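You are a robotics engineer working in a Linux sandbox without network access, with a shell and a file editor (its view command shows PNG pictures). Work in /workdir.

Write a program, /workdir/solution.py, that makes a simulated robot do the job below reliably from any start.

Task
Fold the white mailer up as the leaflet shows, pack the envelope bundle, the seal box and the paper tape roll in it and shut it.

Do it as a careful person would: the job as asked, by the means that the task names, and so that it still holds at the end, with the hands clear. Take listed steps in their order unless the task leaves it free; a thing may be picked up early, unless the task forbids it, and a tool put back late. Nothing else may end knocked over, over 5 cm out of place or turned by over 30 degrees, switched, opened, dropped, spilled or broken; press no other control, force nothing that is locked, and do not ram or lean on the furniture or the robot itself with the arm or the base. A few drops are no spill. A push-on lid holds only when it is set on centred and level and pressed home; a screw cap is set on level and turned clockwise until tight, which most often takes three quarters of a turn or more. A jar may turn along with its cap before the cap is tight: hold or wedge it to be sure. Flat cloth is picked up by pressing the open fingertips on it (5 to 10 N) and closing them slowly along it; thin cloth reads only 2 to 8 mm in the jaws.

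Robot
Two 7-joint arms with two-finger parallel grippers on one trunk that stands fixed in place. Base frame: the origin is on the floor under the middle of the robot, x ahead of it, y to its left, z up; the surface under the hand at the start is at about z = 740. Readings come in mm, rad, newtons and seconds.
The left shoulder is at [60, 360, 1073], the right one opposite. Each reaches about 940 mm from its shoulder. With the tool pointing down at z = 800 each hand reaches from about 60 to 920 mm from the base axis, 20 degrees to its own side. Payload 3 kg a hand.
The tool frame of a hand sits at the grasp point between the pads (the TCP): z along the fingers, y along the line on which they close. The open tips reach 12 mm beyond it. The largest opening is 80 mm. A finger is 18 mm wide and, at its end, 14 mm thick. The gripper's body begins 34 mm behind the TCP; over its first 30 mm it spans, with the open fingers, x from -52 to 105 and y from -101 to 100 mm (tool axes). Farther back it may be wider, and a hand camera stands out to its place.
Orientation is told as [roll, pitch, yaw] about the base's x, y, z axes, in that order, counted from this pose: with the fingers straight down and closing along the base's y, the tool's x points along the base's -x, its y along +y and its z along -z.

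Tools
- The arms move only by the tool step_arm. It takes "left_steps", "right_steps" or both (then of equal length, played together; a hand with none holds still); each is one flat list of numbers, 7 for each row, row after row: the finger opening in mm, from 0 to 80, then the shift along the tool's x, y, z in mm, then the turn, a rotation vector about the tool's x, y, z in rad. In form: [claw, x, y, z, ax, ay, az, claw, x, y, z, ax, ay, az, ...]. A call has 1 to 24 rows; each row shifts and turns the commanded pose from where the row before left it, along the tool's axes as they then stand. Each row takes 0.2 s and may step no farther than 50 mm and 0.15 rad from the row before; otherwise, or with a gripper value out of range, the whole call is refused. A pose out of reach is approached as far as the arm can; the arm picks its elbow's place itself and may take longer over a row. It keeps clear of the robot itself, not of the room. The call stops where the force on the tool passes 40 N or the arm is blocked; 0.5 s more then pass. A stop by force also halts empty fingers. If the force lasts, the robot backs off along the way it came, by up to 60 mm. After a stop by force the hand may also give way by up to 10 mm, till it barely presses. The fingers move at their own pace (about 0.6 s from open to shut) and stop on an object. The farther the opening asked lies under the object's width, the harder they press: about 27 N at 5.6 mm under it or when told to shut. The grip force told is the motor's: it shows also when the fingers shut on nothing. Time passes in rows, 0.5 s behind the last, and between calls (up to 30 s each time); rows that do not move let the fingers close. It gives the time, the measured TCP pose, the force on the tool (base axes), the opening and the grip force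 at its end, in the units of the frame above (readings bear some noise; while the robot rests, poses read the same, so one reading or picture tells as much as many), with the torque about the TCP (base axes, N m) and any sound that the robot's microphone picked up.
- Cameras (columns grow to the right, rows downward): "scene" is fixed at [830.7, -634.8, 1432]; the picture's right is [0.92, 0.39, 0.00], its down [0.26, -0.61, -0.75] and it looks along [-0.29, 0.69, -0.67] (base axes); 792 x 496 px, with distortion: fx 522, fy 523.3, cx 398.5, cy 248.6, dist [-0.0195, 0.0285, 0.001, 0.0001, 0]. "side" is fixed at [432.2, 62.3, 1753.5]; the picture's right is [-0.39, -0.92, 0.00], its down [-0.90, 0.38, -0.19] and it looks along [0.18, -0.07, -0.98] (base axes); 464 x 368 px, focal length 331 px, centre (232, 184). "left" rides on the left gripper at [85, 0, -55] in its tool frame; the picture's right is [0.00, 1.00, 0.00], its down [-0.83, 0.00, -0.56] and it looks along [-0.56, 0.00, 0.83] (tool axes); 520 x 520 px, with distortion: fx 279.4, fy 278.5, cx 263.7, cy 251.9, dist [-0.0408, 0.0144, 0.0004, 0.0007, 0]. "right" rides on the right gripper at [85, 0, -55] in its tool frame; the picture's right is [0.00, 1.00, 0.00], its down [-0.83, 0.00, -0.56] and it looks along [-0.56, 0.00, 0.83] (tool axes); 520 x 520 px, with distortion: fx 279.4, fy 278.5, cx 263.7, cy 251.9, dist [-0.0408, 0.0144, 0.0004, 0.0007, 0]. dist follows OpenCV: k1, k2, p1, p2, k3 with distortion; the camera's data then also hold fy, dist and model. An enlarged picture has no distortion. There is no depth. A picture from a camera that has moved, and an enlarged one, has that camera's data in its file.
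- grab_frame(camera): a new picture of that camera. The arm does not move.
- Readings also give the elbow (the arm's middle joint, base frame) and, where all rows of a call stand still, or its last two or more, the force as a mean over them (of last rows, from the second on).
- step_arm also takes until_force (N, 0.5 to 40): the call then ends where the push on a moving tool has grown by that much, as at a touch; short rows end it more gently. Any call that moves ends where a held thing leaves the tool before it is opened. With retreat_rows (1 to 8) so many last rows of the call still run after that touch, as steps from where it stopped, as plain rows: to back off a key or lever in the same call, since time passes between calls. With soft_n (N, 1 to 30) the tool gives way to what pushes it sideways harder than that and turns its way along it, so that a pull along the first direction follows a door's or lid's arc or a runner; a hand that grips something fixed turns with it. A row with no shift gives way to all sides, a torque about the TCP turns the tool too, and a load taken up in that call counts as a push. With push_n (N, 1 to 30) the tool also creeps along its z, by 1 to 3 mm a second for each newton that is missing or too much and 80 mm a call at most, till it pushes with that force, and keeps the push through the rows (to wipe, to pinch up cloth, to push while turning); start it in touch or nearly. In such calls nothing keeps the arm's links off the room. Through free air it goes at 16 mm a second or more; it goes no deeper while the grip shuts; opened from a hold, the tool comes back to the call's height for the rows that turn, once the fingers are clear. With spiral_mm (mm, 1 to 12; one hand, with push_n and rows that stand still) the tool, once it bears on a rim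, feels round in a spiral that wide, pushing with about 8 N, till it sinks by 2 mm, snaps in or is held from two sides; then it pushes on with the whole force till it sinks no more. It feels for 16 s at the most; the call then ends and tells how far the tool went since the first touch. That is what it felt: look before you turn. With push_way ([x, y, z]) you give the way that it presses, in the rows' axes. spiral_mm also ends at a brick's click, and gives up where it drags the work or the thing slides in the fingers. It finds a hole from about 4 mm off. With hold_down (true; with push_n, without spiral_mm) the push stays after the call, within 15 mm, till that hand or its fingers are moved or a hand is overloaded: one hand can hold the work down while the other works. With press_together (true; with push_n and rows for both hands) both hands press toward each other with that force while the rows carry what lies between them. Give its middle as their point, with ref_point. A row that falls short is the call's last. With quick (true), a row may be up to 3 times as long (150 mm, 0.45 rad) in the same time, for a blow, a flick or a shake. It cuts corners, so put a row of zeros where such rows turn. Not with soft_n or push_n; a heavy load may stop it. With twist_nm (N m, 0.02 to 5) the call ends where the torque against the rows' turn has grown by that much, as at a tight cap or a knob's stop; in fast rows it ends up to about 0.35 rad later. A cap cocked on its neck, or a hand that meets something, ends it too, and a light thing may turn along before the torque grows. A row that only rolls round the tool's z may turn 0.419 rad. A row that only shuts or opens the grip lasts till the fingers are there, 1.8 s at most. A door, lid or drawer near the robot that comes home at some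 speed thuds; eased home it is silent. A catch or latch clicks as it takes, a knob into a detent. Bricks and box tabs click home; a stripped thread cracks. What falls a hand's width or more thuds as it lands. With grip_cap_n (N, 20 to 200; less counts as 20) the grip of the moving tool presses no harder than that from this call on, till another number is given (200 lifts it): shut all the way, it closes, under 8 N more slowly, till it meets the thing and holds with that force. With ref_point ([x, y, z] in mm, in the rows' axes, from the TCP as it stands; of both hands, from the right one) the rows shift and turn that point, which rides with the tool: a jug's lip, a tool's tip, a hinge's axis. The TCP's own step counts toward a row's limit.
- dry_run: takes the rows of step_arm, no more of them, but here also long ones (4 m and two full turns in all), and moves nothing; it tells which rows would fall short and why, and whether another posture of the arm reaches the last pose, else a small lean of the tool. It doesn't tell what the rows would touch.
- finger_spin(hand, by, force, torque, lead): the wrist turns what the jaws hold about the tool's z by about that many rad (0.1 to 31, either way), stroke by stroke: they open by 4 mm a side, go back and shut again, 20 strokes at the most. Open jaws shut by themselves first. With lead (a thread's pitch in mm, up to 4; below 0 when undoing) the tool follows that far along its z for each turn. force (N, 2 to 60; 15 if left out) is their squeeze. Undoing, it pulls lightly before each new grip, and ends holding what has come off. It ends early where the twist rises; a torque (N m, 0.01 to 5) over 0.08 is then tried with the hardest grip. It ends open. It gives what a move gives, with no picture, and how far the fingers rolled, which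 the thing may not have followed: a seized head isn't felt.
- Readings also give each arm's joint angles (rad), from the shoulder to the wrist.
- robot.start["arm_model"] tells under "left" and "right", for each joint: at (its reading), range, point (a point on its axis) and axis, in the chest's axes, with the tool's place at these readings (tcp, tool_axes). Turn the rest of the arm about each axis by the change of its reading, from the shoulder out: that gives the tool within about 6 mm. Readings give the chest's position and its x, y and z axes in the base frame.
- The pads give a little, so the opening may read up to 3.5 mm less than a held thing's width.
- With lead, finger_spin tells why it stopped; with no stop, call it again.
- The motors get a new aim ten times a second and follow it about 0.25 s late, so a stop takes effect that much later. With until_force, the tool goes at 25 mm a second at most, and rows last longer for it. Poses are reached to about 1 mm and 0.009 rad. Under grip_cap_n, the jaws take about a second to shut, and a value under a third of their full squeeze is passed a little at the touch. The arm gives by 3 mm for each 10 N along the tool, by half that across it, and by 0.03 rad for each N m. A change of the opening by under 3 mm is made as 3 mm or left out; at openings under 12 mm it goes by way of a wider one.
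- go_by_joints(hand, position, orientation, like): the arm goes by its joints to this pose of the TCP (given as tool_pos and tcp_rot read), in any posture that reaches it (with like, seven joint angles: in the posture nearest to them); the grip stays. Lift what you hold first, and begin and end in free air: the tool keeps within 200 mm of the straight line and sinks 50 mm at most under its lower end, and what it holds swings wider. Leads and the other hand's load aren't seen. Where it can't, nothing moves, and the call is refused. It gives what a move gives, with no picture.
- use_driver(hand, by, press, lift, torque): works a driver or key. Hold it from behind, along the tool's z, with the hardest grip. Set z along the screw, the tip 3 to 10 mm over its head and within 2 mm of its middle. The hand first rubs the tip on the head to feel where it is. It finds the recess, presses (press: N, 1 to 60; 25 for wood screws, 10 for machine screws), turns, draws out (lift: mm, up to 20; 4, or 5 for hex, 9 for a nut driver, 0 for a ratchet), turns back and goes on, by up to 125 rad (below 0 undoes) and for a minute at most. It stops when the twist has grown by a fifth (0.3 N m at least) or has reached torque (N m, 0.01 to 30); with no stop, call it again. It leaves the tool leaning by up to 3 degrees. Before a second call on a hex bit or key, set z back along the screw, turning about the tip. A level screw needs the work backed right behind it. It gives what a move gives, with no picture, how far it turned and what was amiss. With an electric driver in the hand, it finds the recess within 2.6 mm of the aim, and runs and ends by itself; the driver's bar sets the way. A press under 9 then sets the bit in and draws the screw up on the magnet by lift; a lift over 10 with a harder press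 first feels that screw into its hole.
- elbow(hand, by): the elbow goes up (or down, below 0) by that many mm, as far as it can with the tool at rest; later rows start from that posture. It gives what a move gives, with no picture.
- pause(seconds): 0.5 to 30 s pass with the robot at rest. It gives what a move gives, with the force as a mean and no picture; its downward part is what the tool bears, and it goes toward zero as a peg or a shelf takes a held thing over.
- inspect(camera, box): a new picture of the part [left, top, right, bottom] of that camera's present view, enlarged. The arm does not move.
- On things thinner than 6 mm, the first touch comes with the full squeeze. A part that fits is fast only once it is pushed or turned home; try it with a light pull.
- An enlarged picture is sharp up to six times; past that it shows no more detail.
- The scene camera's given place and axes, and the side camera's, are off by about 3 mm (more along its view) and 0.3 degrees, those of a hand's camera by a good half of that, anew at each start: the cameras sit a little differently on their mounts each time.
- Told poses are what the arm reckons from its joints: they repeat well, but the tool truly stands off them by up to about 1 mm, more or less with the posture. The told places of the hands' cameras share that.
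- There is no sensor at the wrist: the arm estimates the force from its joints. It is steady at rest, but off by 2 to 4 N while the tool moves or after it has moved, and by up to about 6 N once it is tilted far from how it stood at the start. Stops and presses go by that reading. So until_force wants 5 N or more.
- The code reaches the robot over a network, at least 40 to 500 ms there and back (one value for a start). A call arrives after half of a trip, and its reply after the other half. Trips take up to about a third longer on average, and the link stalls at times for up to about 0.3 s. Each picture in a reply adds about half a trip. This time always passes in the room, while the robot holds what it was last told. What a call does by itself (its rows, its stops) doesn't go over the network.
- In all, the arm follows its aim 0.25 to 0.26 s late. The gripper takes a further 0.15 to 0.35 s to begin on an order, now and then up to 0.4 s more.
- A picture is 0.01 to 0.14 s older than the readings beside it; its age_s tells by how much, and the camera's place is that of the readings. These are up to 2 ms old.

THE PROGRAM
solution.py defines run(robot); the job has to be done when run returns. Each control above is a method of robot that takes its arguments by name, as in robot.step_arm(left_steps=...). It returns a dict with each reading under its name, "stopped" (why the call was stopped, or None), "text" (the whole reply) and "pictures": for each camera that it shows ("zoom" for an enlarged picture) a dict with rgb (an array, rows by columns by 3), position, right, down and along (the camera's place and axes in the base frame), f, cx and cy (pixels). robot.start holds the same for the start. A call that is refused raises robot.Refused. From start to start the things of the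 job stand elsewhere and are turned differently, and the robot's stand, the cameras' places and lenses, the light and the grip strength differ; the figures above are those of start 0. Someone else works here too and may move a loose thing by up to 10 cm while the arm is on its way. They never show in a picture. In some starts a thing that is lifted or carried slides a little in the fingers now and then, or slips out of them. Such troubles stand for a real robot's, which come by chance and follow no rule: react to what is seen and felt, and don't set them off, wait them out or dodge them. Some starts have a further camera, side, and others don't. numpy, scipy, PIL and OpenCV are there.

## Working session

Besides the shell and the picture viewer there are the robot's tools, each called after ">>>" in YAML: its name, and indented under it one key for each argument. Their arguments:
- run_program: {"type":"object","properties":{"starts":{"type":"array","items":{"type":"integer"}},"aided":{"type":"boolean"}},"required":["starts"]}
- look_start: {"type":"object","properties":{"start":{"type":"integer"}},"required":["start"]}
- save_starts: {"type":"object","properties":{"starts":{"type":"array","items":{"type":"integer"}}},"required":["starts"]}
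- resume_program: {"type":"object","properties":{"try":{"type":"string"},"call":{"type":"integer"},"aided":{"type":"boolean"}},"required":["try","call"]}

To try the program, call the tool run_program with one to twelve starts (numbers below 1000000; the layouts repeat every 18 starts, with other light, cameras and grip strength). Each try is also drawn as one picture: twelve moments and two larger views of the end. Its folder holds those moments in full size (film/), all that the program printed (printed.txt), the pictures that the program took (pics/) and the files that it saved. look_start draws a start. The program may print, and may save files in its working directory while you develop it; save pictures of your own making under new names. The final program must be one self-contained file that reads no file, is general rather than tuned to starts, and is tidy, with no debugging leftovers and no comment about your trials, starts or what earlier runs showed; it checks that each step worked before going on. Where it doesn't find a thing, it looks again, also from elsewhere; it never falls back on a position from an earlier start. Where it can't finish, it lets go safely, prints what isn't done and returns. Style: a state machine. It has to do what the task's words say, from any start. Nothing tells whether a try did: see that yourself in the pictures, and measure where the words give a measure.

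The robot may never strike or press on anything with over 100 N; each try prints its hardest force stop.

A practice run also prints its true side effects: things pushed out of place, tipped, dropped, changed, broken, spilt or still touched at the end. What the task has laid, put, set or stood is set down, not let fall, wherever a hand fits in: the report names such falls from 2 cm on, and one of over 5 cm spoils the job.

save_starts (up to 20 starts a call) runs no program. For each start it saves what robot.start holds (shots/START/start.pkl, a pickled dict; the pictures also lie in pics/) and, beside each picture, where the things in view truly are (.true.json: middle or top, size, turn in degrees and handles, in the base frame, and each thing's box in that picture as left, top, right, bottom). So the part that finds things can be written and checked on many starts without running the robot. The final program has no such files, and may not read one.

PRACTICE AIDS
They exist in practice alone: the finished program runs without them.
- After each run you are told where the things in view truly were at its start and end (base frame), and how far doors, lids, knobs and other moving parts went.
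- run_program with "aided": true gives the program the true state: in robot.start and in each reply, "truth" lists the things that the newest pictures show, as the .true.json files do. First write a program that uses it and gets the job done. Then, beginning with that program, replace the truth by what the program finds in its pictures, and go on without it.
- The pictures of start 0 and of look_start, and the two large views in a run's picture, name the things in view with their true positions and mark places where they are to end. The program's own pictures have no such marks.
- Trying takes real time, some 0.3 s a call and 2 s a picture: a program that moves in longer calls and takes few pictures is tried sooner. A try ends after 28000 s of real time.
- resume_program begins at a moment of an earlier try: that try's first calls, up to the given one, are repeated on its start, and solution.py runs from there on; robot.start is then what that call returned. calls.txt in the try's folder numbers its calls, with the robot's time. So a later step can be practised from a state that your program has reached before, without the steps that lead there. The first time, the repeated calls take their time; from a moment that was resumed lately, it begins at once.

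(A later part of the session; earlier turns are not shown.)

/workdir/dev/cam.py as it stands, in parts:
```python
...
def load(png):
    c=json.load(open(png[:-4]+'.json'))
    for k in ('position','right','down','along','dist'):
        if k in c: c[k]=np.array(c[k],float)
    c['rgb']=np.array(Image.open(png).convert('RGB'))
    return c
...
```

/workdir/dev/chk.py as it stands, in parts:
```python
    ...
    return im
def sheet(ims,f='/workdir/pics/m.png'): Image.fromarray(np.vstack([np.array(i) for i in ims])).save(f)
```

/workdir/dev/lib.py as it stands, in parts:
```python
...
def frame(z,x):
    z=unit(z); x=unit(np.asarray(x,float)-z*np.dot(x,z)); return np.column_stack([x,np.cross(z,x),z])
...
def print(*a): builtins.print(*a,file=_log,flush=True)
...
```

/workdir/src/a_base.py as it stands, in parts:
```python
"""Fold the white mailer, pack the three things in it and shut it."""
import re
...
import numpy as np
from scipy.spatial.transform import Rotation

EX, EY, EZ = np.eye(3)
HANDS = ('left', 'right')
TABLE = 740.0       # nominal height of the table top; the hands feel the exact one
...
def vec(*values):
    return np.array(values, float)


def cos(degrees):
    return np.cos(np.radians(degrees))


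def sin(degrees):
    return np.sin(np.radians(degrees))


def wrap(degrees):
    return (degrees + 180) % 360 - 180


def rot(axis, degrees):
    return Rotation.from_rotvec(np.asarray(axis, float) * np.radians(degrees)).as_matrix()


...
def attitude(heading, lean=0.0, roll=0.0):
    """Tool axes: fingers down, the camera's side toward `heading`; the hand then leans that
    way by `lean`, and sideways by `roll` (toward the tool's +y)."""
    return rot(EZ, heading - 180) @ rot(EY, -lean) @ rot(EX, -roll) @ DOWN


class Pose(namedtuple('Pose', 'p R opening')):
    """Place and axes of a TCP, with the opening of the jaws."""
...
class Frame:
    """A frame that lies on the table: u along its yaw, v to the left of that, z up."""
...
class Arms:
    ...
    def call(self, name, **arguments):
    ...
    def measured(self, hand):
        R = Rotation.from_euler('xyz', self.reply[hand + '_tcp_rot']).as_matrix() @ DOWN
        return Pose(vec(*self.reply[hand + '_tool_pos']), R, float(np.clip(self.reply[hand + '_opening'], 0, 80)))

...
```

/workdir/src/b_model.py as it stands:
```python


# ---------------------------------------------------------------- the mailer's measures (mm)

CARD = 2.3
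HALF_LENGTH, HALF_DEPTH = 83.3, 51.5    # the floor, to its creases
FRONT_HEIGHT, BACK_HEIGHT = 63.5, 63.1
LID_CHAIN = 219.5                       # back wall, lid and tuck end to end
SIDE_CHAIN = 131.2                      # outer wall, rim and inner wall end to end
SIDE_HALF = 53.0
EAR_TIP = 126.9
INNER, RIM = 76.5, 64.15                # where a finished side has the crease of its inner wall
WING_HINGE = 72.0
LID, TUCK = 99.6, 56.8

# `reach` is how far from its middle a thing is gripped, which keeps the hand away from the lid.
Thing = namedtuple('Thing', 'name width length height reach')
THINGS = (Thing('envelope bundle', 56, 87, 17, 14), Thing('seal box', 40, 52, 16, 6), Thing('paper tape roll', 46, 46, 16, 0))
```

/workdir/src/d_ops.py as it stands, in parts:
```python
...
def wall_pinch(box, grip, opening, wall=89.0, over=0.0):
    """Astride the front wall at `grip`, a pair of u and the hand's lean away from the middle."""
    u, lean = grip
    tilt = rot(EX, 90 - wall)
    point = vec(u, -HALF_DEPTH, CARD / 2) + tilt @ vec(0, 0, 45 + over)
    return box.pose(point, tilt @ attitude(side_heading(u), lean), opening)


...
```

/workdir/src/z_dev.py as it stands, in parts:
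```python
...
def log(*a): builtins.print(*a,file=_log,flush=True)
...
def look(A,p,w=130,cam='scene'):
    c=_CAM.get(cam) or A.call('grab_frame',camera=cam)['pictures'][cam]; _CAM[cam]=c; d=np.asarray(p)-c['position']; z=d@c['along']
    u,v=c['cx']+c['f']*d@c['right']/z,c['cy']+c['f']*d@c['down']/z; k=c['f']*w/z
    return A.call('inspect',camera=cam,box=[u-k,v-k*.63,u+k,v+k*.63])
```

```bash
cd /workdir && cat >> src/b_model.py <<'EOF'

# A panel of the flat blank. It turns about `axis` through `hinge`; a positive fold lifts it inward.
Panel = namedtuple('Panel', 'parent hinge axis outline')
SIDES = {1: 'right', -1: 'left'}


def cut_pattern():
    def arc(u, v, radius, start, end):
        return [(u + radius * cos(angle), v + radius * sin(angle)) for angle in np.linspace(start, end, 7)]

    def across(parent, v, way, half):
        return Panel(parent, (0, v), (way, 0), half + [(-u, v) for u, v in half[::-1]])

    panels = {'floor': across(None, 0, 0, [(83.3, -51.5), (83.3, 51.5)]),
              'front wall': across('floor', -51.5, -1, [(79.9, -51.5), (79.9, -115)] + arc(0, -115, 11, 0, 80)),
              'back wall': across('floor', 51.5, 1, [(79.9, 51.5), (79.9, 114.6)]),
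              'lid': across('back wall', 114.6, 1, [(72, 114.6), (72, 214.2)]),
              'tuck': across('lid', 214.2, 1, [(67.5, 214.2)] + arc(45.5, 249, 22, 0, 90))}
    ear = [(79.9, 55), (122.9, 55), (126.9, 58.5), (126.9, 97), (101.9, 111.5), (79.9, 113)]
    wing = [(72, 117), (92, 122), (110, 134), (122, 147), (126.5, 159), (126.5, 188.5), (72, 207.5)]
    inner = [(153.1, 49), (214.5, 45.5), (214.5, 9.5), (217.5, 9.5)]
    for side, word in SIDES.items():
        for name, parent, outline in (
                ('front ear', 'front wall', [(u, -v) for u, v in ear]),
                ('back ear', 'back wall', ear),
                ('outer wall', 'floor', [(83.3, 53), (146.3, 53), (146.3, -53), (83.3, -53)]),
                ('rim', word + ' outer wall', [(146.3, 53), (153.1, 53), (153.1, -53), (146.3, -53)]),
                ('inner wall', word + ' rim', inner + [(u, -v) for u, v in inner[::-1]]),
                ('wing', 'lid', wing)):
            panels[f'{word} {name}'] = Panel(parent, (side * outline[0][0], 0), (0, -side), [(side * u, v) for u, v in outline])
    return panels


PANELS = cut_pattern()


def panel_raster():
    """The number of the panel (from 1) at each half millimetre of the flat blank, 0 beside it."""
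    raster = np.zeros((1201, 1201), np.uint8)
    for number, panel in enumerate(PANELS.values(), 1):
        cv2.fillPoly(raster, [np.round(vec(*panel.outline) * 2 + 600).astype(np.int32)], number)
    return raster


RASTER = panel_raster()


def panel_at(points):
    cells = np.clip(points[..., :2] * 2 + 600.5, 0, 1200).astype(int)
    return RASTER[cells[..., 1], cells[..., 0]]


def edge_samples(spacing=6.0):
    """Points along the panels' edges: their panel, place, outward direction, and whether the edge is a cut one."""
    samples = []
    for index, panel in enumerate(PANELS.values()):
        corners = vec(*[(u, v, 0) for u, v in panel.outline])
        for start, end in zip(corners, np.roll(corners, -1, 0)):
            length = np.linalg.norm(end - start)
            outward = np.cross(end - start, EZ) / length
            outward *= 1 if panel_at((start + end) / 2 - outward) == index + 1 else -1
            count = int(length / spacing + 0.5)
            samples += [(index, start + (end - start) * (i + 0.5) / count, outward) for i in range(count)]
    panel, place, outward = map(np.array, zip(*samples))
    return panel, place, outward, panel_at(place + outward) == 0


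EDGE_PANEL, EDGE_PLACE, EDGE_OUTWARD, EDGE_CUT = edge_samples()


class Mailer(Frame):
    """Where the mailer lies and how far each panel is folded (degrees)."""

    def __init__(self, x, y, yaw, folds=None):
        super().__init__(x, y, yaw)
        self.folds = dict.fromkeys(PANELS, 0.0) | (folds or {})

    def at(self, frame):
        return Mailer(*frame.origin[:2], frame.yaw, self.folds)

    def folded(self, folds):
        return Mailer(*self.origin[:2], self.yaw, self.folds | folds)

    def panel_frames(self):
        """For each panel, the turn and shift that take its middle plane from the flat blank into the room."""
        frames = {None: (self.R, self.origin + EZ * CARD / 2)}
        for name, panel in PANELS.items():
            R, shift = frames[panel.parent]
            if self.folds[name]:
                hinge, turned = vec(*panel.hinge, 0), R @ rot((*panel.axis, 0), self.folds[name])
                R, shift = turned, shift + (R - turned) @ hinge
            frames[name] = R, shift
        return [np.array(part) for part in zip(*[frames[name] for name in PANELS])]

    def outlines(self):
        return [vec(*panel.outline) @ R[:, :2].T + shift for panel, R, shift in zip(PANELS.values(), *self.panel_frames())]

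    def edges(self):
        """The edge samples in the room: places, outward directions and their panels' normals."""
        R, shift = (part[EDGE_PANEL] for part in self.panel_frames())
        return np.einsum('nij,nj->ni', R, EDGE_PLACE) + shift, np.einsum('nij,nj->ni', R, EDGE_OUTWARD), R[:, :, 2]

    def first_hit(self, eye, points):
        """How far toward each point a ray from `eye` gets before it meets card, as a share of the way."""
        nearest = np.full(points.shape[:-1], np.inf)
        for number, (R, shift) in enumerate(zip(*self.panel_frames()), 1):
            start, rays = (eye - shift) @ R, (points - eye) @ R
            share = -start[2] / np.where(rays[..., 2] == 0, 1e-9, rays[..., 2])
            hit = (share > 0) & (share < nearest) & (panel_at(start + rays * share[..., None]) == number)
            nearest[hit] = share[hit]
        return nearest
EOF
cat > src/c_eyes.py <<'EOF'


# ---------------------------------------------------------------- seeing

CAMERA = vec(85, 0, -55)                                    # the hand camera's place and axes in the tool frame
CAMERA_AXES = np.array([[0, 1, 0], [-cos(34), 0, -sin(34)], [-sin(34), 0, cos(34)]]).T
CELL = 2.0                                                  # the map of the table: its cell size and corner
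MAP_CORNER = vec(200, -720)
MAP_POINTS = np.stack([*np.meshgrid(np.arange(200, 1000, CELL), np.arange(-720, 600, CELL), indexing='ij'),
                       np.full((400, 660), TABLE)], -1)


def unit(vectors):
    return vectors / (np.linalg.norm(vectors, axis=-1, keepdims=True) + 1e-9)


def dot(a, b):
    return np.sum(a * b, -1)


def ramp(value, zero, one):
    return np.clip((value - zero) / (one - zero), 0, 1)


def map_at(chart, points):
    cells = np.round((points[..., :2] - MAP_CORNER) / CELL).astype(int)
    return chart[np.clip(cells[..., 0], 0, chart.shape[0] - 1), np.clip(cells[..., 1], 0, chart.shape[1] - 1)]


def map_of(outlines):
    """The cells of the map that these outlines cover."""
    chart = np.zeros(MAP_POINTS.shape[:2], np.uint8)
    for outline in outlines:
        cv2.fillPoly(chart, [np.round((outline[:, :2] - MAP_CORNER) / CELL)[:, ::-1].astype(np.int32)], 1)
    return chart > 0


def distance_to(chart):
    return cv2.distanceTransform((~chart).astype(np.uint8), cv2.DIST_L2, 5) * CELL


def hand_boxes(opening, own):
    """Boxes round the parts of a hand (tool frame); a hand's own camera only sees its fingers and palm."""
    half = opening / 2
    boxes = [((-13, half - 3, -12), (13, half + 20, 15)), ((-13, half - 3, -38), (13, half + 30, -6))]
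    boxes += [((x0, -y1, z0), (x1, -y0, z1)) for (x0, y0, z0), (x1, y1, z1) in boxes] + [((-24, -105, -60), (24, 105, -30))]
    if not own:
        boxes += [((-36, -105, -116), (36, 105, -50)), ((-56, -26, -90), (112, 26, -44)), ((-60, -60, -330), (60, 60, -110))]
    return np.array(boxes)


class View:
    """A picture from a hand's camera, with its colours counted in multiples of the table's green."""

    def __init__(self, picture, hand, hands, green):
        self.picture, self.hand, self.hands = picture, hand, hands
        self.colours = (cv2.GaussianBlur(picture['rgb'].astype(np.float32), (0, 0), 0.7) + 6) / (green + 6).astype(np.float32)
        self.mount(np.zeros(6))

    def mount(self, error):
        """Correct the camera's told place by its mounting error: a shift (mm) and a turn (degrees) in its own axes."""
        told = np.column_stack([self.picture[name] for name in ('right', 'down', 'along')])
        self.eye, self.axes = self.picture['position'] + told @ error[:3], told @ rot(error[3:], 1)

    def pixels(self, points):
        local, picture = (points - self.eye) @ self.axes, self.picture
        x, y = (local[..., i] / np.maximum(local[..., 2], 1) for i in (0, 1))
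        k1, k2, p1, p2, k3 = picture.get('dist', np.zeros(5))
        r2 = np.minimum(x * x + y * y, 4)
        gain = 1 + r2 * (k1 + r2 * (k2 + r2 * k3))
        x, y = x * gain + 2 * p1 * x * y + p2 * (r2 + 2 * x * x), y * gain + p1 * (r2 + 2 * y * y) + 2 * p2 * x * y
        return picture['cx'] + picture['f'] * x, picture['cy'] + picture.get('fy', picture['f']) * y

    def sample(self, points):
        """The colours at a two-dimensional array of points."""
        x, y = (np.float32(part - 0.5) for part in self.pixels(points))
        return cv2.remap(self.colours, x, y, cv2.INTER_LINEAR, borderMode=cv2.BORDER_REPLICATE)

    def shows(self, points):
        """Which points lie in the picture with no hand in front of them."""
        x, y = self.pixels(points)
        rows, columns = self.colours.shape[:2]
        clear = (x > 3) & (x < columns - 3) & (y > 3) & (y < rows - 3)
        for hand, pose in self.hands.items():
            start, rays = (self.eye - pose.p) @ pose.R, (points - self.eye) @ pose.R + 1e-9
            for low, high in hand_boxes(pose.opening, hand == self.hand):
                a, b = (low - start) / rays, (high - start) / rays
                enter, leave = np.minimum(a, b).max(-1), np.maximum(a, b).min(-1)
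                clear &= (enter > leave) | (enter > 1) | (leave < 0)
        return clear

    def on_plane(self, points, height=TABLE):
        """Where the rays through these points meet a level plane."""
        rays = points - self.eye
        return self.eye + rays * ((height - self.eye[2]) / np.minimum(rays[..., 2:], -1e-3))


def tint(colours):
    """Red and blue against green, as logarithms: the table has (0, 0) in any light."""
    logs = np.log(colours)
    return logs[..., 0] - logs[..., 1], logs[..., 2] - logs[..., 1]


def greenness(colours):
    return ramp(np.hypot(*tint(colours)), 0.2, 0.1) * ramp(colours[..., 1], 0.25, 0.4)


def whiteness(colours):
    red, blue = tint(colours)
    return ramp(np.hypot(red - 0.27, blue - 0.13), 0.16, 0.08) * ramp(colours[..., 1], 0.6, 0.9)


def table_green(rgb):
    red, green, blue = rgb.reshape(-1, 3).T.astype(float)
    greenish = (green > 1.17 * red) & (green > 1.02 * blue) & (green > 45)
    return np.median(rgb.reshape(-1, 3)[greenish], 0) if greenish.mean() > 0.03 else None


# Found edges of one view: the numbers of their samples, and in the camera's axes the normals of the planes of sight
# in which they lie. `lift` says which face of the card makes the edge, `tried` how many were looked for.
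Edges = namedtuple('Edges', 'view samples planes lift tried')


def find_edges(view, mailer, bare, reach):
    """Look within `reach` of the model for its outline against the bare table and for brown cuts against white."""
    place, outward, normal = mailer.edges()
    rays = unit(place - view.eye)
    across = unit(np.cross(rays, np.cross(outward, normal)))
    flanks = place + across * vec(3, -3)[:, None, None]
    on_card = np.isfinite(mailer.first_hit(view.eye, flanks))
    shown = view.shows(flanks).all(0) & (mailer.first_hit(view.eye, place + outward * 0.7) > 0.985)
    on_table = ~on_card & map_at(bare, view.on_plane(flanks))
    cuts = np.flatnonzero(shown & on_card.all(0) & EDGE_CUT & (dot(outward, rays) < -0.35))
    flank, outline = np.nonzero(on_table & shown)
    samples = np.concatenate([outline, cuts])
    if not len(samples):
        return Edges(view, samples, np.zeros((0, 3)), np.zeros(0), 0)
    across = across[samples] * np.concatenate([1 - 2 * flank, np.ones(len(cuts))])[:, None]
    is_outline = np.arange(len(samples)) < len(outline)
    lift = is_outline * np.sign(dot(normal[samples], across)) * CARD / 2
    middle = place[samples] + normal[samples] * lift[:, None]

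    step, wide = 0.5, 5
    offsets = np.arange(-round(reach / step) - wide - 1, round(reach / step) + wide + 2) * step
    colours = view.sample(middle[:, None] + across[:, None] * offsets[:, None])

    def beside(values, by):
        return values[:, wide + by:values.shape[1] - wide + by]

    pale, blue = colours[..., 0] - colours[..., 1], colours[..., 2]
    falling = (beside(pale, -2) - beside(pale, 2)) / 0.14 * beside(greenness(colours), wide)
    valley = (1 - beside(blue, 0) / np.minimum(beside(blue, -wide), beside(blue, wide))) / 0.14
    strength = np.where(is_outline[:, None], falling, valley)
    best = 1 + np.argmax(strength[:, 1:-1], 1)
    before, peak, after = (strength[np.arange(len(best)), best + by] for by in (-1, 0, 1))
    found = (peak > 1) & (peak >= before) & (peak >= after)
    offset = offsets[wide + best] + step / 2 * (after - before) / np.maximum(2 * peak - before - after, 1e-6)
    sight = unit(middle + across * offset[:, None] - view.eye)
    planes = unit(across - sight * dot(across, sight)[:, None]) @ view.axes
    return Edges(view, samples[found], planes[found], lift[found], len(samples))


def edge_gaps(mailer, found):
    """How far (mm) the model's edges lie from the found ones."""
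    place, _, normal = mailer.edges()
    return np.concatenate([dot((place[e.samples] + normal[e.samples] * e.lift[:, None] - e.view.eye) @ e.view.axes, e.planes)
                           for e in found])
EOF
sed -i 's/^from scipy.spatial.transform import Rotation/from scipy.optimize import least_squares\nfrom scipy.spatial.transform import Rotation/' src/a_base.py
cat > dev/vlib.py <<'EOF'
import glob,pickle,time,sys,json
from PIL import Image
exec(''.join(open(f).read() for f in sorted(glob.glob('/workdir/src/[a-y]_*.py'))))
np.set_printoptions(precision=2,suppress=True,linewidth=200)
def mkview(x,green=None):
    tag,h,pic,hands,tr=x[:5]
    return View(pic,h,{k:Pose(*v) for k,v in hands.items()},table_green(pic['rgb']) if green is None else green)
def overlay(view,mailer,bare=None,reach=2,S=2):
    im=cv2.resize(view.picture['rgb'],None,fx=S,fy=S,interpolation=cv2.INTER_CUBIC)
    for o in mailer.outlines():
        p=np.stack(view.pixels(o),-1)*S-.5
        cv2.polylines(im,[(p*16).astype(np.int32)],True,(255,0,255),1,cv2.LINE_AA,4)
    if bare is not None:
        e=find_edges(view,mailer,bare,reach); P=mailer.edges()[0][e.samples]
        for p in np.stack(view.pixels(P),-1)*S: cv2.circle(im,tuple(p.astype(int)),2,(255,255,0),-1)
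    return im
def save(ims,cols=2,f='/workdir/pics/m.png',w=None):
    if w: ims=[cv2.resize(i,(w,int(w*i.shape[0]/i.shape[1])),interpolation=cv2.INTER_AREA) for i in ims]
    H=max(i.shape[0] for i in ims); W=max(i.shape[1] for i in ims); M=np.zeros((H*-(-len(ims)//cols),W*cols,3),np.uint8)
    for k,i in enumerate(ims): M[k//cols*H:k//cols*H+i.shape[0],k%cols*W:k%cols*W+i.shape[1]]=i
    Image.fromarray(M).save(f)
EOF
cat > dev/v2.py <<'EOF'
exec(open('/workdir/dev/vlib.py').read())
bare=np.ones(MAP_POINTS.shape[:2],bool)
RES=np.zeros(len(EDGE_PANEL)); CNT=RES.copy()
for s in (1,3,6,10,12,16):
    d=pickle.load(open(f'/workdir/runs/045_start{s}/survey.pkl','rb')); V=[mkview(x) for x in d]
    T={t['name']:t for x in d for t in x[4]}; t=T['white mailer']; M0=Mailer(*t['centre'][:2],t['yaw'])
    def fit(V,M,cal,free=True):
        x=np.r_[M.origin[:2],M.yaw,cal.ravel()]
        for reach in(6,3,2):
            E=[find_edges(v,Mailer(*x[:3]),bare,reach) for v in V]
            def res(y):
                y=np.r_[y,x[len(y):]]
                for v in V: v.mount(y[3:].reshape(2,6)[HANDS.index(v.hand)])
                return np.r_[edge_gaps(Mailer(*y[:3]),E)/1.5,y[3:]/np.tile([1.7]*3+[.17]*3,2)*.3]
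            r=least_squares(res,x if free else x[:3],loss='soft_l1',f_scale=.4); x=np.r_[r.x,x[len(r.x):]]; res(x)
        return Mailer(*x[:3]),x[3:].reshape(2,6),E
    def show(M): return np.r_[M.origin[:2]-M0.origin[:2],wrap(M.yaw-M0.yaw)]
    z=np.zeros((2,6)); t0=time.time()
    print(s,'raw',*[show(fit([v],M0,z,False)[0]) for v in V])
    M,c,E=fit(V[:4],M0,z); print('  4 views',show(M),c.ravel(), *[show(fit([v],M0,c,False)[0]) for v in V[4:]])
    M,c,E=fit(V,M0,z); g=edge_gaps(M,E); print('  6 views',show(M),c.ravel(),'rms',g.std().round(2),'mean',g.mean().round(2),[(len(e.samples),e.tried) for e in E],round(time.time()-t0,1))
    S=np.concatenate([e.samples for e in E]); np.add.at(RES,S,g); np.add.at(CNT,S,1)
im=np.full((1000,1100,3),255,np.uint8)
for p,o,r,n in zip(EDGE_PLACE,EDGE_OUTWARD,RES,CNT):
    if n>3:
        a=(p[:2]*(1,-1)*2.3+(550,680)); b=a-o[:2]*(1,-1)*r/n*20
        cv2.circle(im,tuple(a.astype(int)),2,(0,0,0),-1); cv2.line(im,tuple(a.astype(int)),tuple(b.astype(int)),(255,0,0),1)
save([im],1)
EOF
python3 dev/v2.py
```

```text
1 raw [ 1.86 -1.22 -0.02] [-2.16  1.52  0.2 ] [-0.73 -2.13 -0.01] [-1.04 -1.4   0.2 ] [-1.85 -0.55  0.08] [ 0.41 -0.81  0.23]
  4 views [-0.13  0.28  0.2 ] [-0.42  0.39  0.25  0.31  0.13 -0.13  0.18  0.06  1.1  -0.18 -0.14 -0.03] [ 0.4  -0.2   0.22] [-0.83  0.49  0.19]
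  6 views [-0.26 -0.06  0.11] [-0.19  0.73  0.39  0.32  0.07 -0.05  1.16 -0.33  1.1  -0.19 -0.24  0.04] rms 0.52 mean 0.05 [(168, 239), (223, 315), (194, 248), (224, 293), (193, 253), (181, 247)] 0.7
3 raw [ 0.22 -1.07  0.38] [-1.17  0.17  0.37] [-0.65 -1.45  0.39] [ 0.56 -1.03  0.25] [-0.63 -0.87  0.39] [0.65 0.46 0.27]
  4 views [-0.79 -0.42  0.34] [-0.02 -2.2   0.56 -0.15  0.    0.03  0.78 -1.69  4.66 -0.17  0.03  0.05] [ 0.18 -0.41  0.36] [-0.36 -0.15  0.32]
  6 views [-0.63 -0.52  0.3 ] [-0.32 -1.23  0.53 -0.08  0.04  0.09  0.82 -1.13  4.81 -0.11  0.02  0.08] rms 0.52 mean 0.11 [(226, 302), (237, 315), (231, 286), (210, 269), (205, 258), (193, 254)] 1.0
6 raw [ 2.3  -2.56 -0.18] [ 1.55 -0.4  -0.01] [ 3.09 -3.   -0.01] [ 1.18 -2.58  0.02] [ 1.57 -3.63 -0.07] [ 3.37 -2.03  0.01]
  4 views [ 2.64 -1.59  0.06] [-0.96  0.49  2.69  0.19  0.04 -0.08 -1.78  0.64 -0.21 -0.04  0.04 -0.03] [ 2.62 -1.9   0.02] [ 2.99 -0.22  0.06]
  6 views [ 2.61 -1.28  0.08] [-1.58 -0.78  2.94  0.07  0.1  -0.09 -1.31  0.54  0.15 -0.07  0.04 -0.06] rms 0.57 mean 0.16 [(182, 268), (232, 285), (253, 299), (216, 253), (242, 282), (213, 245)] 1.3
10 raw [ 1.32  1.13 -0.35] [ 1.62  2.41 -0.53] [ 1.31 -1.85 -0.33] [-0.77  0.77 -0.57] [-1.14 -2.44 -0.41] [ 0.03 -1.06 -0.46]
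  4 views [ 0.06 -0.29 -0.31] [-0.97 -2.74 -0.67 -0.15 -0.04 -0.06 -1.17 -0.35  2.45  0.1  -0.04 -0.31] [ 0.31 -0.67 -0.32] [ 0.19 -0.02 -0.3 ]
  6 views [ 0.06 -0.29 -0.3 ] [-1.4  -3.02 -0.52 -0.19 -0.01 -0.06 -1.6  -0.81  2.74  0.04  0.02 -0.3 ] rms 0.51 mean 0.14 [(158, 199), (211, 288), (214, 284), (207, 281), (201, 282), (166, 248)] 0.8
12 raw [0.27 0.76 0.21] [-0.02 -0.69  0.31] [ 1.82 -0.8   0.16] [-0.72 -0.26  0.29] [ 0.39 -2.3   0.02] [-1.1  -0.77  0.29]
  4 views [ 0.07 -0.47  0.19] [-0.14 -0.96  2.61 -0.06 -0.2  -0.01 -0.1  -1.28 -2.05 -0.11 -0.06  0.11] [-0.15 -0.6   0.14] [0.14 0.07 0.16]
  6 views [-0.04 -0.33  0.18] [-0.37 -1.48  2.75 -0.1  -0.18 -0.    0.19 -1.02 -2.08 -0.08 -0.07  0.11] rms 0.52 mean 0.07 [(246, 315), (230, 283), (204, 246), (243, 290), (211, 251), (246, 287)] 0.9
16 raw [ 0.03 -0.2   0.26] [-1.4  -1.26  0.09] [-0.43 -0.78  0.15] [ 0.57 -2.57  0.07] [-1.63 -0.74  0.17] [ 2.17 -2.16  0.17]
  4 views [ 0.26 -0.75  0.25] [ 1.31 -0.18 -1.62 -0.02 -0.1  -0.1  -1.8  -0.07 -2.67 -0.31  0.22 -0.06] [-0.91 -1.54  0.29] [ 0.36 -0.81  0.22]
  6 views [-0.03 -0.82  0.35] [ 0.35 -2.23 -1.71 -0.2  -0.   -0.13 -1.37  0.17 -2.84 -0.28  0.19 -0.18] rms 0.54 mean 0.08 [(178, 208), (239, 291), (203, 250), (236, 282), (203, 245), (222, 270)] 0.9
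```

View /workdir/pics/m.png

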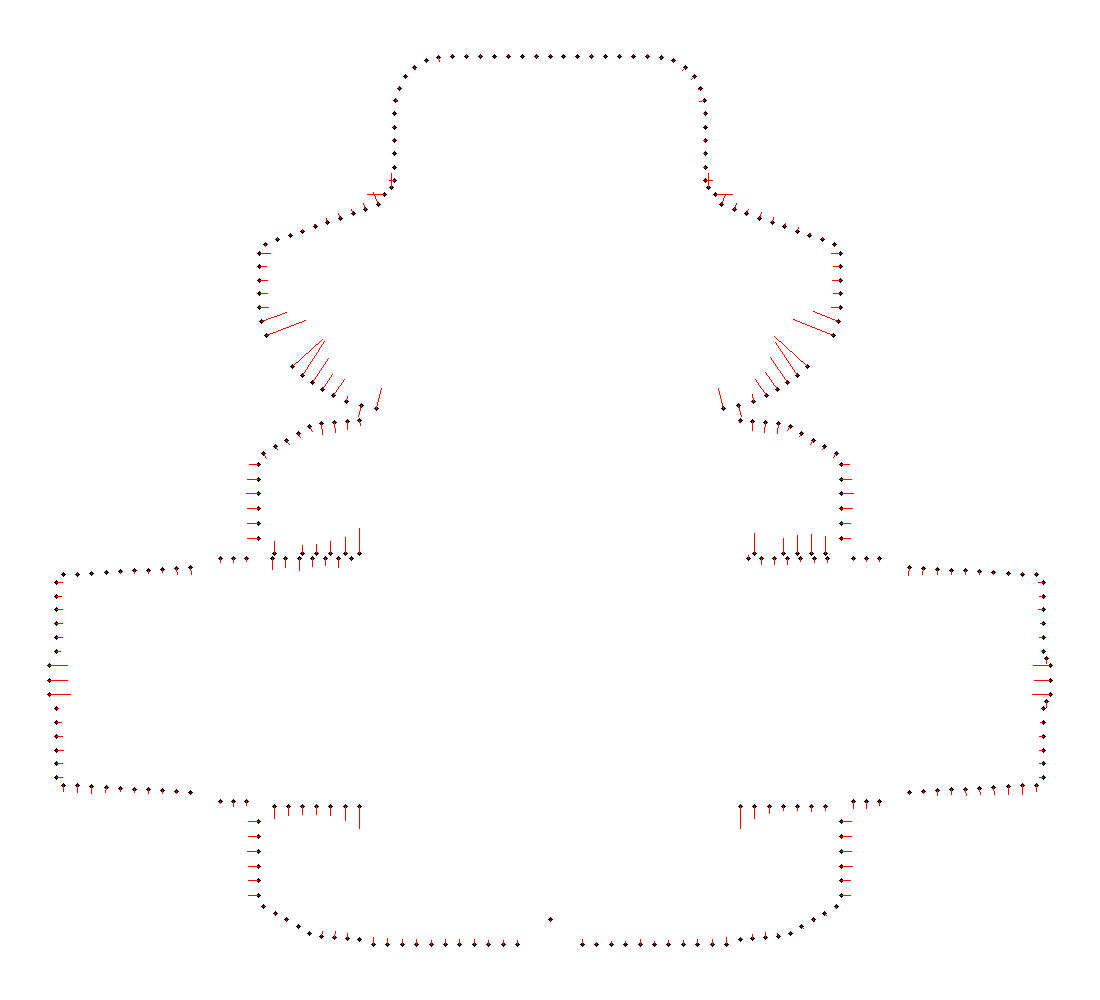

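```bash
cd /workdir && python3 - <<'EOF'
s=open('src/b_model.py').read()
s=s.replace("wing = [(72, 117), (92, 122), (110, 134), (122, 147), (126.5, 159), (126.5, 188.5), (72, 207.5)]",
"wing = [(72, 118), (82, 119.5), (95, 125), (107, 134), (116.5, 144.5), (123, 155.5), (126, 165), (126, 188.5), (72, 207.8)]")
s=s.replace("ear = [(79.9, 55), (122.9, 55), (126.9, 58.5), (126.9, 97), (101.9, 111.5), (79.9, 113)]","ear = [(79.9, 55.3), (123.3, 55.3), (127.3, 58.8), (127.3, 97), (101.9, 111.3), (79.9, 112.8)]")
s=s.replace("inner = [(153.1, 49), (214.5, 45.5), (214.5, 9.5), (217.5, 9.5)]","inner = [(153.1, 49), (214.3, 45.6), (214.3, 9.5), (217, 9.5)]")
s=s.replace("[(79.9, -51.5), (79.9, -115)] + arc(0, -115, 11, 0, 80)","[(79.9, -51.5), (79.9, -114.8)] + arc(0, -114.8, 11, 0, 80)")
open('src/b_model.py','w').write(s)
s=open('src/c_eyes.py').read()
s=s.replace('''a shift (mm) and a turn (degrees) in its own axes."""
        told = np.column_stack([self.picture[name] for name in ('right', 'down', 'along')])
        self.eye, self.axes = self.picture['position'] + told @ error[:3], told @ rot(error[3:], 1)
''','''a shift (mm) and a turn (degrees) in tool axes."""
        R = self.hands[self.hand].R
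        told = np.column_stack([self.picture[name] for name in ('right', 'down', 'along')])
        self.eye, self.axes = self.picture['position'] + R @ error[:3], rot(R @ error[3:], 1) @ told
''')
s=s.replace("cuts = np.flatnonzero(shown & on_card.all(0) & EDGE_CUT","cuts = np.flatnonzero(shown & ~on_table.any(0) & EDGE_CUT")
s+='''

def support(views, mailer, bare, reach=2.5):
    """How well the pictures bear the model out: a score, and the share of its edges that are found."""
    found = [find_edges(view, mailer, bare, reach) for view in views]
    hits, tried = sum(len(e.samples) for e in found), sum(e.tried for e in found)
    return 1.5 * hits - 0.5 * tried, hits / max(tried, 1)


def fit(views, mailer, bare, slack, reaches=(6, 3, 2)):
    """Refine the mailer's place and the folds named in `slack` (name -> likely error in degrees)."""
    def model(x):
        return Mailer(*x[:3], mailer.folds | dict(zip(slack, x[3:])))

    guess = vec(*mailer.origin[:2], mailer.yaw, *[mailer.folds[name] for name in slack])
    spread, x = vec(30, 30, 15, *slack.values()), guess
    for reach in reaches:
        found = [find_edges(view, model(x), bare, reach) for view in views]
        x = least_squares(lambda x: np.concatenate([edge_gaps(model(x), found), (x - guess) / spread]), x,
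                          loss='cauchy', f_scale=reach / 3, ftol=1e-4, max_nfev=12).x
    return model(x)


def scan(views, mailer, bare, name, low, high):
    """Try the whole range of one fold; a fold that the pictures do not show stays as it is."""
    lever = {'back wall': 220, 'lid': 160}.get(name, 130 if 'outer' in name else 60)
    angles = [mailer.folds[name], *np.arange(low, high, np.degrees(4.5 / lever))]
    scores = [support(views, mailer.folded({name: angle}), bare)[0] + 3 * (i == 0) for i, angle in enumerate(angles)]
    return mailer.folded({name: angles[np.argmax(scores)]})


def stamp(polygons, cell, half):
    image = np.zeros((2 * half + 1, 2 * half + 1), np.uint8)
    for polygon in polygons:
        cv2.fillPoly(image, [np.round((polygon[:, 1::-1] / cell + half) * 16).astype(np.int32)], 1, shift=4)
    return image


def ringed(shape, cells):
    """A pattern for matching: +1 on the shape, -1 on a ring round it."""
    wide = cv2.dilate(shape, cv2.getStructuringElement(cv2.MORPH_ELLIPSE, (2 * cells + 1, 2 * cells + 1)))
    return 2 * np.float32(shape) - wide


def level_grid(middle, cell, half):
    steps = np.arange(-half, half + 1) * cell
    return middle + np.stack([*np.meshgrid(steps, steps, indexing='ij'), np.zeros((len(steps), len(steps)))], -1)


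def locate(views, mailer, radius, turns):
    """Search the table within `radius` of the mailer's supposed place for its white shape, turned by each of `turns`."""
    cell, half, free = 4.0, 80, int(radius / 4)
    grid = level_grid(mailer.origin, cell, half + free)
    seen = [np.float32((whiteness(colours) - greenness(colours)) * view.shows(grid))
            for view in views for colours in [view.sample(grid)]]
    best = -np.inf, None
    for turn in turns:
        turned = mailer.at(Frame(*mailer.origin[:2], wrap(mailer.yaw + turn)))
        match = sum(cv2.matchTemplate(image, ringed(stamp([view.on_plane(outline) - mailer.origin for outline in turned.outlines()],
                                                          cell, half), 5), cv2.TM_CCORR) for view, image in zip(views, seen))
        if match.max() > best[0]:
            shift = (vec(*np.unravel_index(match.argmax(), match.shape)) - free) * cell
            best = match.max(), turned.at(Frame(*(mailer.origin[:2] + shift), turned.yaw))
    return best[1]


def likeness(thing, colours):
    red, blue = tint(colours)
    if thing.colour == 'red':
        return ramp(red, 0.5, 0.7) * ramp(blue, -0.3, -0.15)
    if thing.colour == 'blue':
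        return ramp(blue - red, 0.2, 0.35) * ramp(red, 0.15, 0.05)
    return ramp(red - blue, 0.3, 0.38) * ramp(red, 0.75, 0.65) * ramp(colours[..., 1], 0.35, 0.5)


def find_thing(view, thing, near, radius, base=0.0):
    """The frame of a thing that lies `base` over the table within `radius` of `near`, and how well it matches (to 1)."""
    cell = 1.0 if radius < 50 else 2.0
    half, free = int(76 / cell), int(radius / cell)
    middle = vec(*near[:2], TABLE + base + thing.height)
    grid = level_grid(middle, cell, half + free)
    seen = np.float32(likeness(thing, view.sample(grid)) * view.shows(grid))
    yaws = np.arange(0, 180, 2 if cell == 1 else 10) if thing.colour != 'blue' else [0]
    matches = []
    for yaw in yaws:
        top, mark = (vec(*outline) @ rot(EZ, yaw)[:, :2].T for outline in (thing.outline, thing.mark))
        foot = view.on_plane(top + middle - EZ * thing.height, middle[2]) - middle
        shape = stamp([cv2.convexHull(np.float32(np.vstack([top, foot])[:, :2]))[:, 0]], cell, half)
        pattern = ringed(shape, int(6 / cell)) - (2 if thing.colour != 'red' else 1) * stamp([mark], cell, half)
        matches.append(cv2.matchTemplate(seen, pattern, cv2.TM_CCORR) / np.sum(pattern > 0))
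    matches = np.array(matches)
    weights = np.maximum(matches - matches.max() + 0.02, 0)
    turn, row, column = np.nonzero(weights)
    peak = np.unravel_index(matches.argmax(), matches.shape)
    offsets = np.column_stack([(row - peak[1]) * cell, (column - peak[2]) * cell, wrap(2 * (np.take(yaws, turn) - yaws[peak[0]])) / 2])
    mean = np.average(offsets, 0, weights[turn, row, column] * (np.abs(offsets) < 15).all(1))
    x, y = middle[:2] + (vec(*peak[1:]) - free) * cell + mean[:2]
    return Frame(x, y, yaws[peak[0]] + mean[2]), matches.max()


def spot_thing(views, thing, near, radius, base=0.0):
    """The best find in these views, or None."""
    finds = []
    for view in views:
        place, match = find_thing(view, thing, near, radius, base)
        if match > 0.2:
            finds.append(find_thing(view, thing, place.origin, 20, base))
    place, match = max(finds, key=lambda find: find[1], default=(None, 0))
    return place if match > 0.45 else None


class Eyes:
    """Takes the hands' pictures and knows how their cameras are mounted."""

    def __init__(self, arms):
        self.arms = arms
        self.errors = {hand: np.zeros(6) for hand in HANDS}
        self.green = {hand: vec(88, 117, 98) for hand in HANDS}

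    @staticmethod
    def viewpoint(target, heading, slant, distance):
        """From `distance` off toward `heading`, `slant` from straight above, with the target clear of the fingers."""
        R = attitude(heading, slant - 20)
        eye = target + distance * vec(sin(slant) * cos(heading), sin(slant) * sin(heading), cos(slant))
        return Pose(eye - R @ CAMERA, R, 80)

    def snap(self, hand, points=None):
        """A picture, enlarged round `points` if there are any."""
        if points is None:
            picture = self.arms.call('grab_frame', camera=hand)['pictures'][hand]
        else:
            pose, lens = self.arms.measured(hand), self.arms.robot.start['pictures'][hand]
            local = ((points - pose.p) @ pose.R - CAMERA) @ CAMERA_AXES
            pixels = local[:, :2] / np.maximum(local[:, 2:], 1) * lens['f'] + (lens['cx'], lens['cy'])
            size = vec(*lens['rgb'].shape[1::-1])
            corners = np.clip(pixels.min(0) - 30, 0, size - 90), np.clip(pixels.max(0) + 30, 90, size)
            picture = self.arms.call('inspect', camera=hand, box=[int(c) for c in np.concatenate(corners)])['pictures']['zoom']
        green = table_green(picture['rgb'])
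        self.green[hand] = self.green[hand] if green is None else green
        view = View(picture, hand, {name: self.arms.measured(name) for name in HANDS}, self.green[hand])
        view.mount(self.errors[hand])
        return view

    def calibrate(self, views, blank, bare):
        """Views of the flat blank from several headings show how each camera sits on its hand."""
        def gaps(x, found):
            self.errors = dict(zip(HANDS, x[3:].reshape(2, 6)))
            for view in views:
                view.mount(self.errors[view.hand])
            return np.concatenate([edge_gaps(blank.at(Frame(*x[:3])), found), x[3:] / np.tile(np.repeat([4, 0.4], 3), 2)])

        x = vec(*blank.origin[:2], blank.yaw, *self.errors['left'], *self.errors['right'])
        for reach in (6, 3, 2):
            found = [find_edges(view, blank.at(Frame(*x[:3])), bare, reach) for view in views]
            x = least_squares(gaps, x, args=(found,), loss='soft_l1', f_scale=0.6, ftol=1e-5).x
            gaps(x, found)
        return blank.at(Frame(*x[:3]))
'''
open('src/c_eyes.py','w').write(s)
s=open('src/b_model.py').read()
a=s.index("# `reach` is how far"); b=s.index("# A panel of the flat blank")
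s=s[:a]+'''
def rectangle(width, length):
    return tuple((u * width / 2, v * length / 2) for u, v in ((1, 1), (-1, 1), (-1, -1), (1, -1)))


def circle(diameter):
    return tuple((diameter / 2 * cos(angle), diameter / 2 * sin(angle)) for angle in range(0, 360, 15))


# The jaws close across a thing's width, `reach` from its middle, which keeps the hand away from the lid.
# `mark` is the part of its top that lacks its colour.
Thing = namedtuple('Thing', 'name colour width height reach outline mark')
THINGS = (Thing('envelope bundle', 'brown', 56, 17, 14, rectangle(56, 87), rectangle(56, 26)),
          Thing('seal box', 'red', 40, 16, 6, rectangle(40, 52), rectangle(20, 36)),
          Thing('paper tape roll', 'blue', 46, 16, 0, circle(46), circle(24)))

'''+s[b:]
open('src/b_model.py','w').write(s)
EOF
cat > dev/v3.py <<'EOF'
exec(open('/workdir/dev/vlib.py').read())
bare=np.ones(MAP_POINTS.shape[:2],bool); ims=[]
for s in (1,3,6,10,12,16):
    d=pickle.load(open(f'/workdir/runs/045_start{s}/survey.pkl','rb')); V=[mkview(x) for x in d]
    T={t['name']:t for x in d for t in x[4]}; t=T['white mailer']; t0=time.time()
    M=locate(V[:2],Mailer(600,-50,0),260,range(0,360,5)); t1=time.time(); a=np.r_[M.origin[:2]-t['centre'][:2],wrap(M.yaw-t['yaw'])]
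    M=fit(V[:2],M,bare,{},(10,5,3)); print(s,a,np.r_[M.origin[:2]-t['centre'][:2],wrap(M.yaw-t['yaw'])],support(V[:2],M,bare),round(t1-t0,1),round(time.time()-t1,1))
    for th in THINGS:
        t=T[th.name]; t0=time.time(); out=''
        for v in V[:4]:
            p,m=find_thing(v,th,vec(600,-50),480); p2,m2=find_thing(v,th,p.origin,20)
            out+=f' {m:.2f} {m2:.2f} {np.r_[p2.origin[:2]-t["centre"][:2],wrap(2*(p2.yaw-t["yaw"]))/2*(th.colour!="blue")].round().astype(int)}'
        print('   ',th.colour,out,round(time.time()-t0,1))
        F=Frame(*t['centre'][:2],t['yaw']); g=(level_grid(vec(0,0,17),.5,120)); v=V[2 if th.colour!='blue' else 3]; c=v.sample(F.place(g))
        ims+=[np.uint8(np.clip(c*(88,117,98),0,255)),np.uint8(np.dstack([likeness(th,c)*255]*3))]
save(ims,6)
EOF
python3 dev/v3.py
```

```text
1 [1. 2. 1.] [-1.17  1.23  0.19] (222.0, 0.6) 0.8 0.1
    brown  0.77 0.86 [1 0 1] 0.45 0.43 [-4  0  1] 0.79 0.89 [ 0 -1  0] 0.74 0.70 [-1 -3 -2] 4.2
    red  0.79 0.89 [ 1 -1  0] 0.84 0.84 [-4  2 -1] 0.82 0.91 [-1 -1  0] 0.81 0.87 [-2 -3  0] 4.0
    blue  0.00 0.00 [-583 -129    0] 0.55 0.80 [-2  2  0] 0.40 0.52 [-1 -1  0] 0.60 0.77 [ 0 -1  0] 2.6
3 [-3. -4. -2.] [-0.21 -0.84  0.34] (376.5, 0.7375201288244766) 0.9 0.1
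    brown  0.71 0.78 [-1  1  1] 0.49 0.38 [-305 -803  -66] 0.46 0.42 [-31 -53   1] 0.31 0.32 [ 134 -680  -79] 4.0
    red  0.60 0.73 [ 0 -1  1] 0.08 0.07 [ 5 -3 55] 0.80 0.88 [-1 -1  0] 0.79 0.81 [-1  3  0] 3.9
    blue  0.00 0.00 [-409 -206    0] 0.56 0.73 [-2 -1  0] 0.59 0.78 [-1 -1  0] 0.67 0.79 [-1 -2  0] 2.5
6 [ 2. -3.  1.] [ 1.57 -0.93  0.01] (325.0, 0.7360594795539034) 0.9 0.1
    brown  0.67 0.70 [ 2  0 -1] 0.49 0.46 [ 216 -691  -22] 0.70 0.85 [ 3 -1 -1] 0.50 0.36 [ -97 -643   69] 4.8
    red  0.70 0.87 [ 2  0 -1] 0.00 0.00 [-157 -495  -33] 0.66 0.87 [ 2 -1 -1] 0.61 0.58 [  9  -1 -42] 5.7
    blue  0.13 0.12 [0 8 0] 0.57 0.71 [0 1 0] 0.64 0.81 [ 1 -4  0] 0.66 0.82 [ 0 -1  0] 3.0
10 [ 8. -2.  2.] [ 1.4   1.49 -0.4 ] (329.0, 0.780040733197556) 0.8 0.1
    brown  0.72 0.88 [1 1 0] 0.42 0.40 [ 110 -672  -19] 0.79 0.91 [ 2 -3  0] 0.53 0.53 [0 1 0] 5.2
    red  0.72 0.88 [0 1 0] 0.85 0.89 [ 3  4 -1] 0.79 0.88 [ 1 -2  0] 0.84 0.90 [0 2 0] 5.3
    blue  0.00 0.00 [-349 -150    0] 0.54 0.75 [-1  1  0] 0.49 0.69 [ 1 -1  0] 0.60 0.79 [-4 -1  0] 2.8
12 [ 1.  2. -2.] [-0.07 -0.06  0.27] (427.5, 0.8180272108843537) 0.8 0.1
    brown  0.70 0.81 [ 1  2 -1] 0.49 0.39 [-178 -807  -78] 0.44 0.43 [-16 -57   0] 0.28 0.23 [ 266 -676   80] 4.9
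    red  0.84 0.86 [1 1 2] 0.76 0.78 [-2 -3 -6] 0.78 0.91 [4 0 0] 0.46 0.53 [-8  6 90] 4.6
    blue  0.66 0.81 [-1  1  0] 0.63 0.78 [-1  1  0] 0.62 0.68 [ 1 -1  0] 0.64 0.74 [-1  2  0] 3.1
16 [ 1.  0. -1.] [-0.76 -0.39  0.05] (390.5, 0.854) 0.9 0.1
    brown  0.65 0.85 [0 0 0] 0.43 0.41 [ 132 -653  -87] 0.82 0.84 [ 1 -2  0] 0.63 0.59 [  3 -10   2] 4.6
    red  0.85 0.87 [0 0 1] 0.88 0.85 [-3 -5 -1] 0.85 0.89 [ 0 -2  0] 0.34 0.33 [-27  13 -70] 4.5
    blue  0.00 0.00 [-386 -130    0] 0.53 0.72 [-2  1  0] 0.58 0.81 [-1  1  0] 0.56 0.78 [ 0 -1  0] 2.4
```

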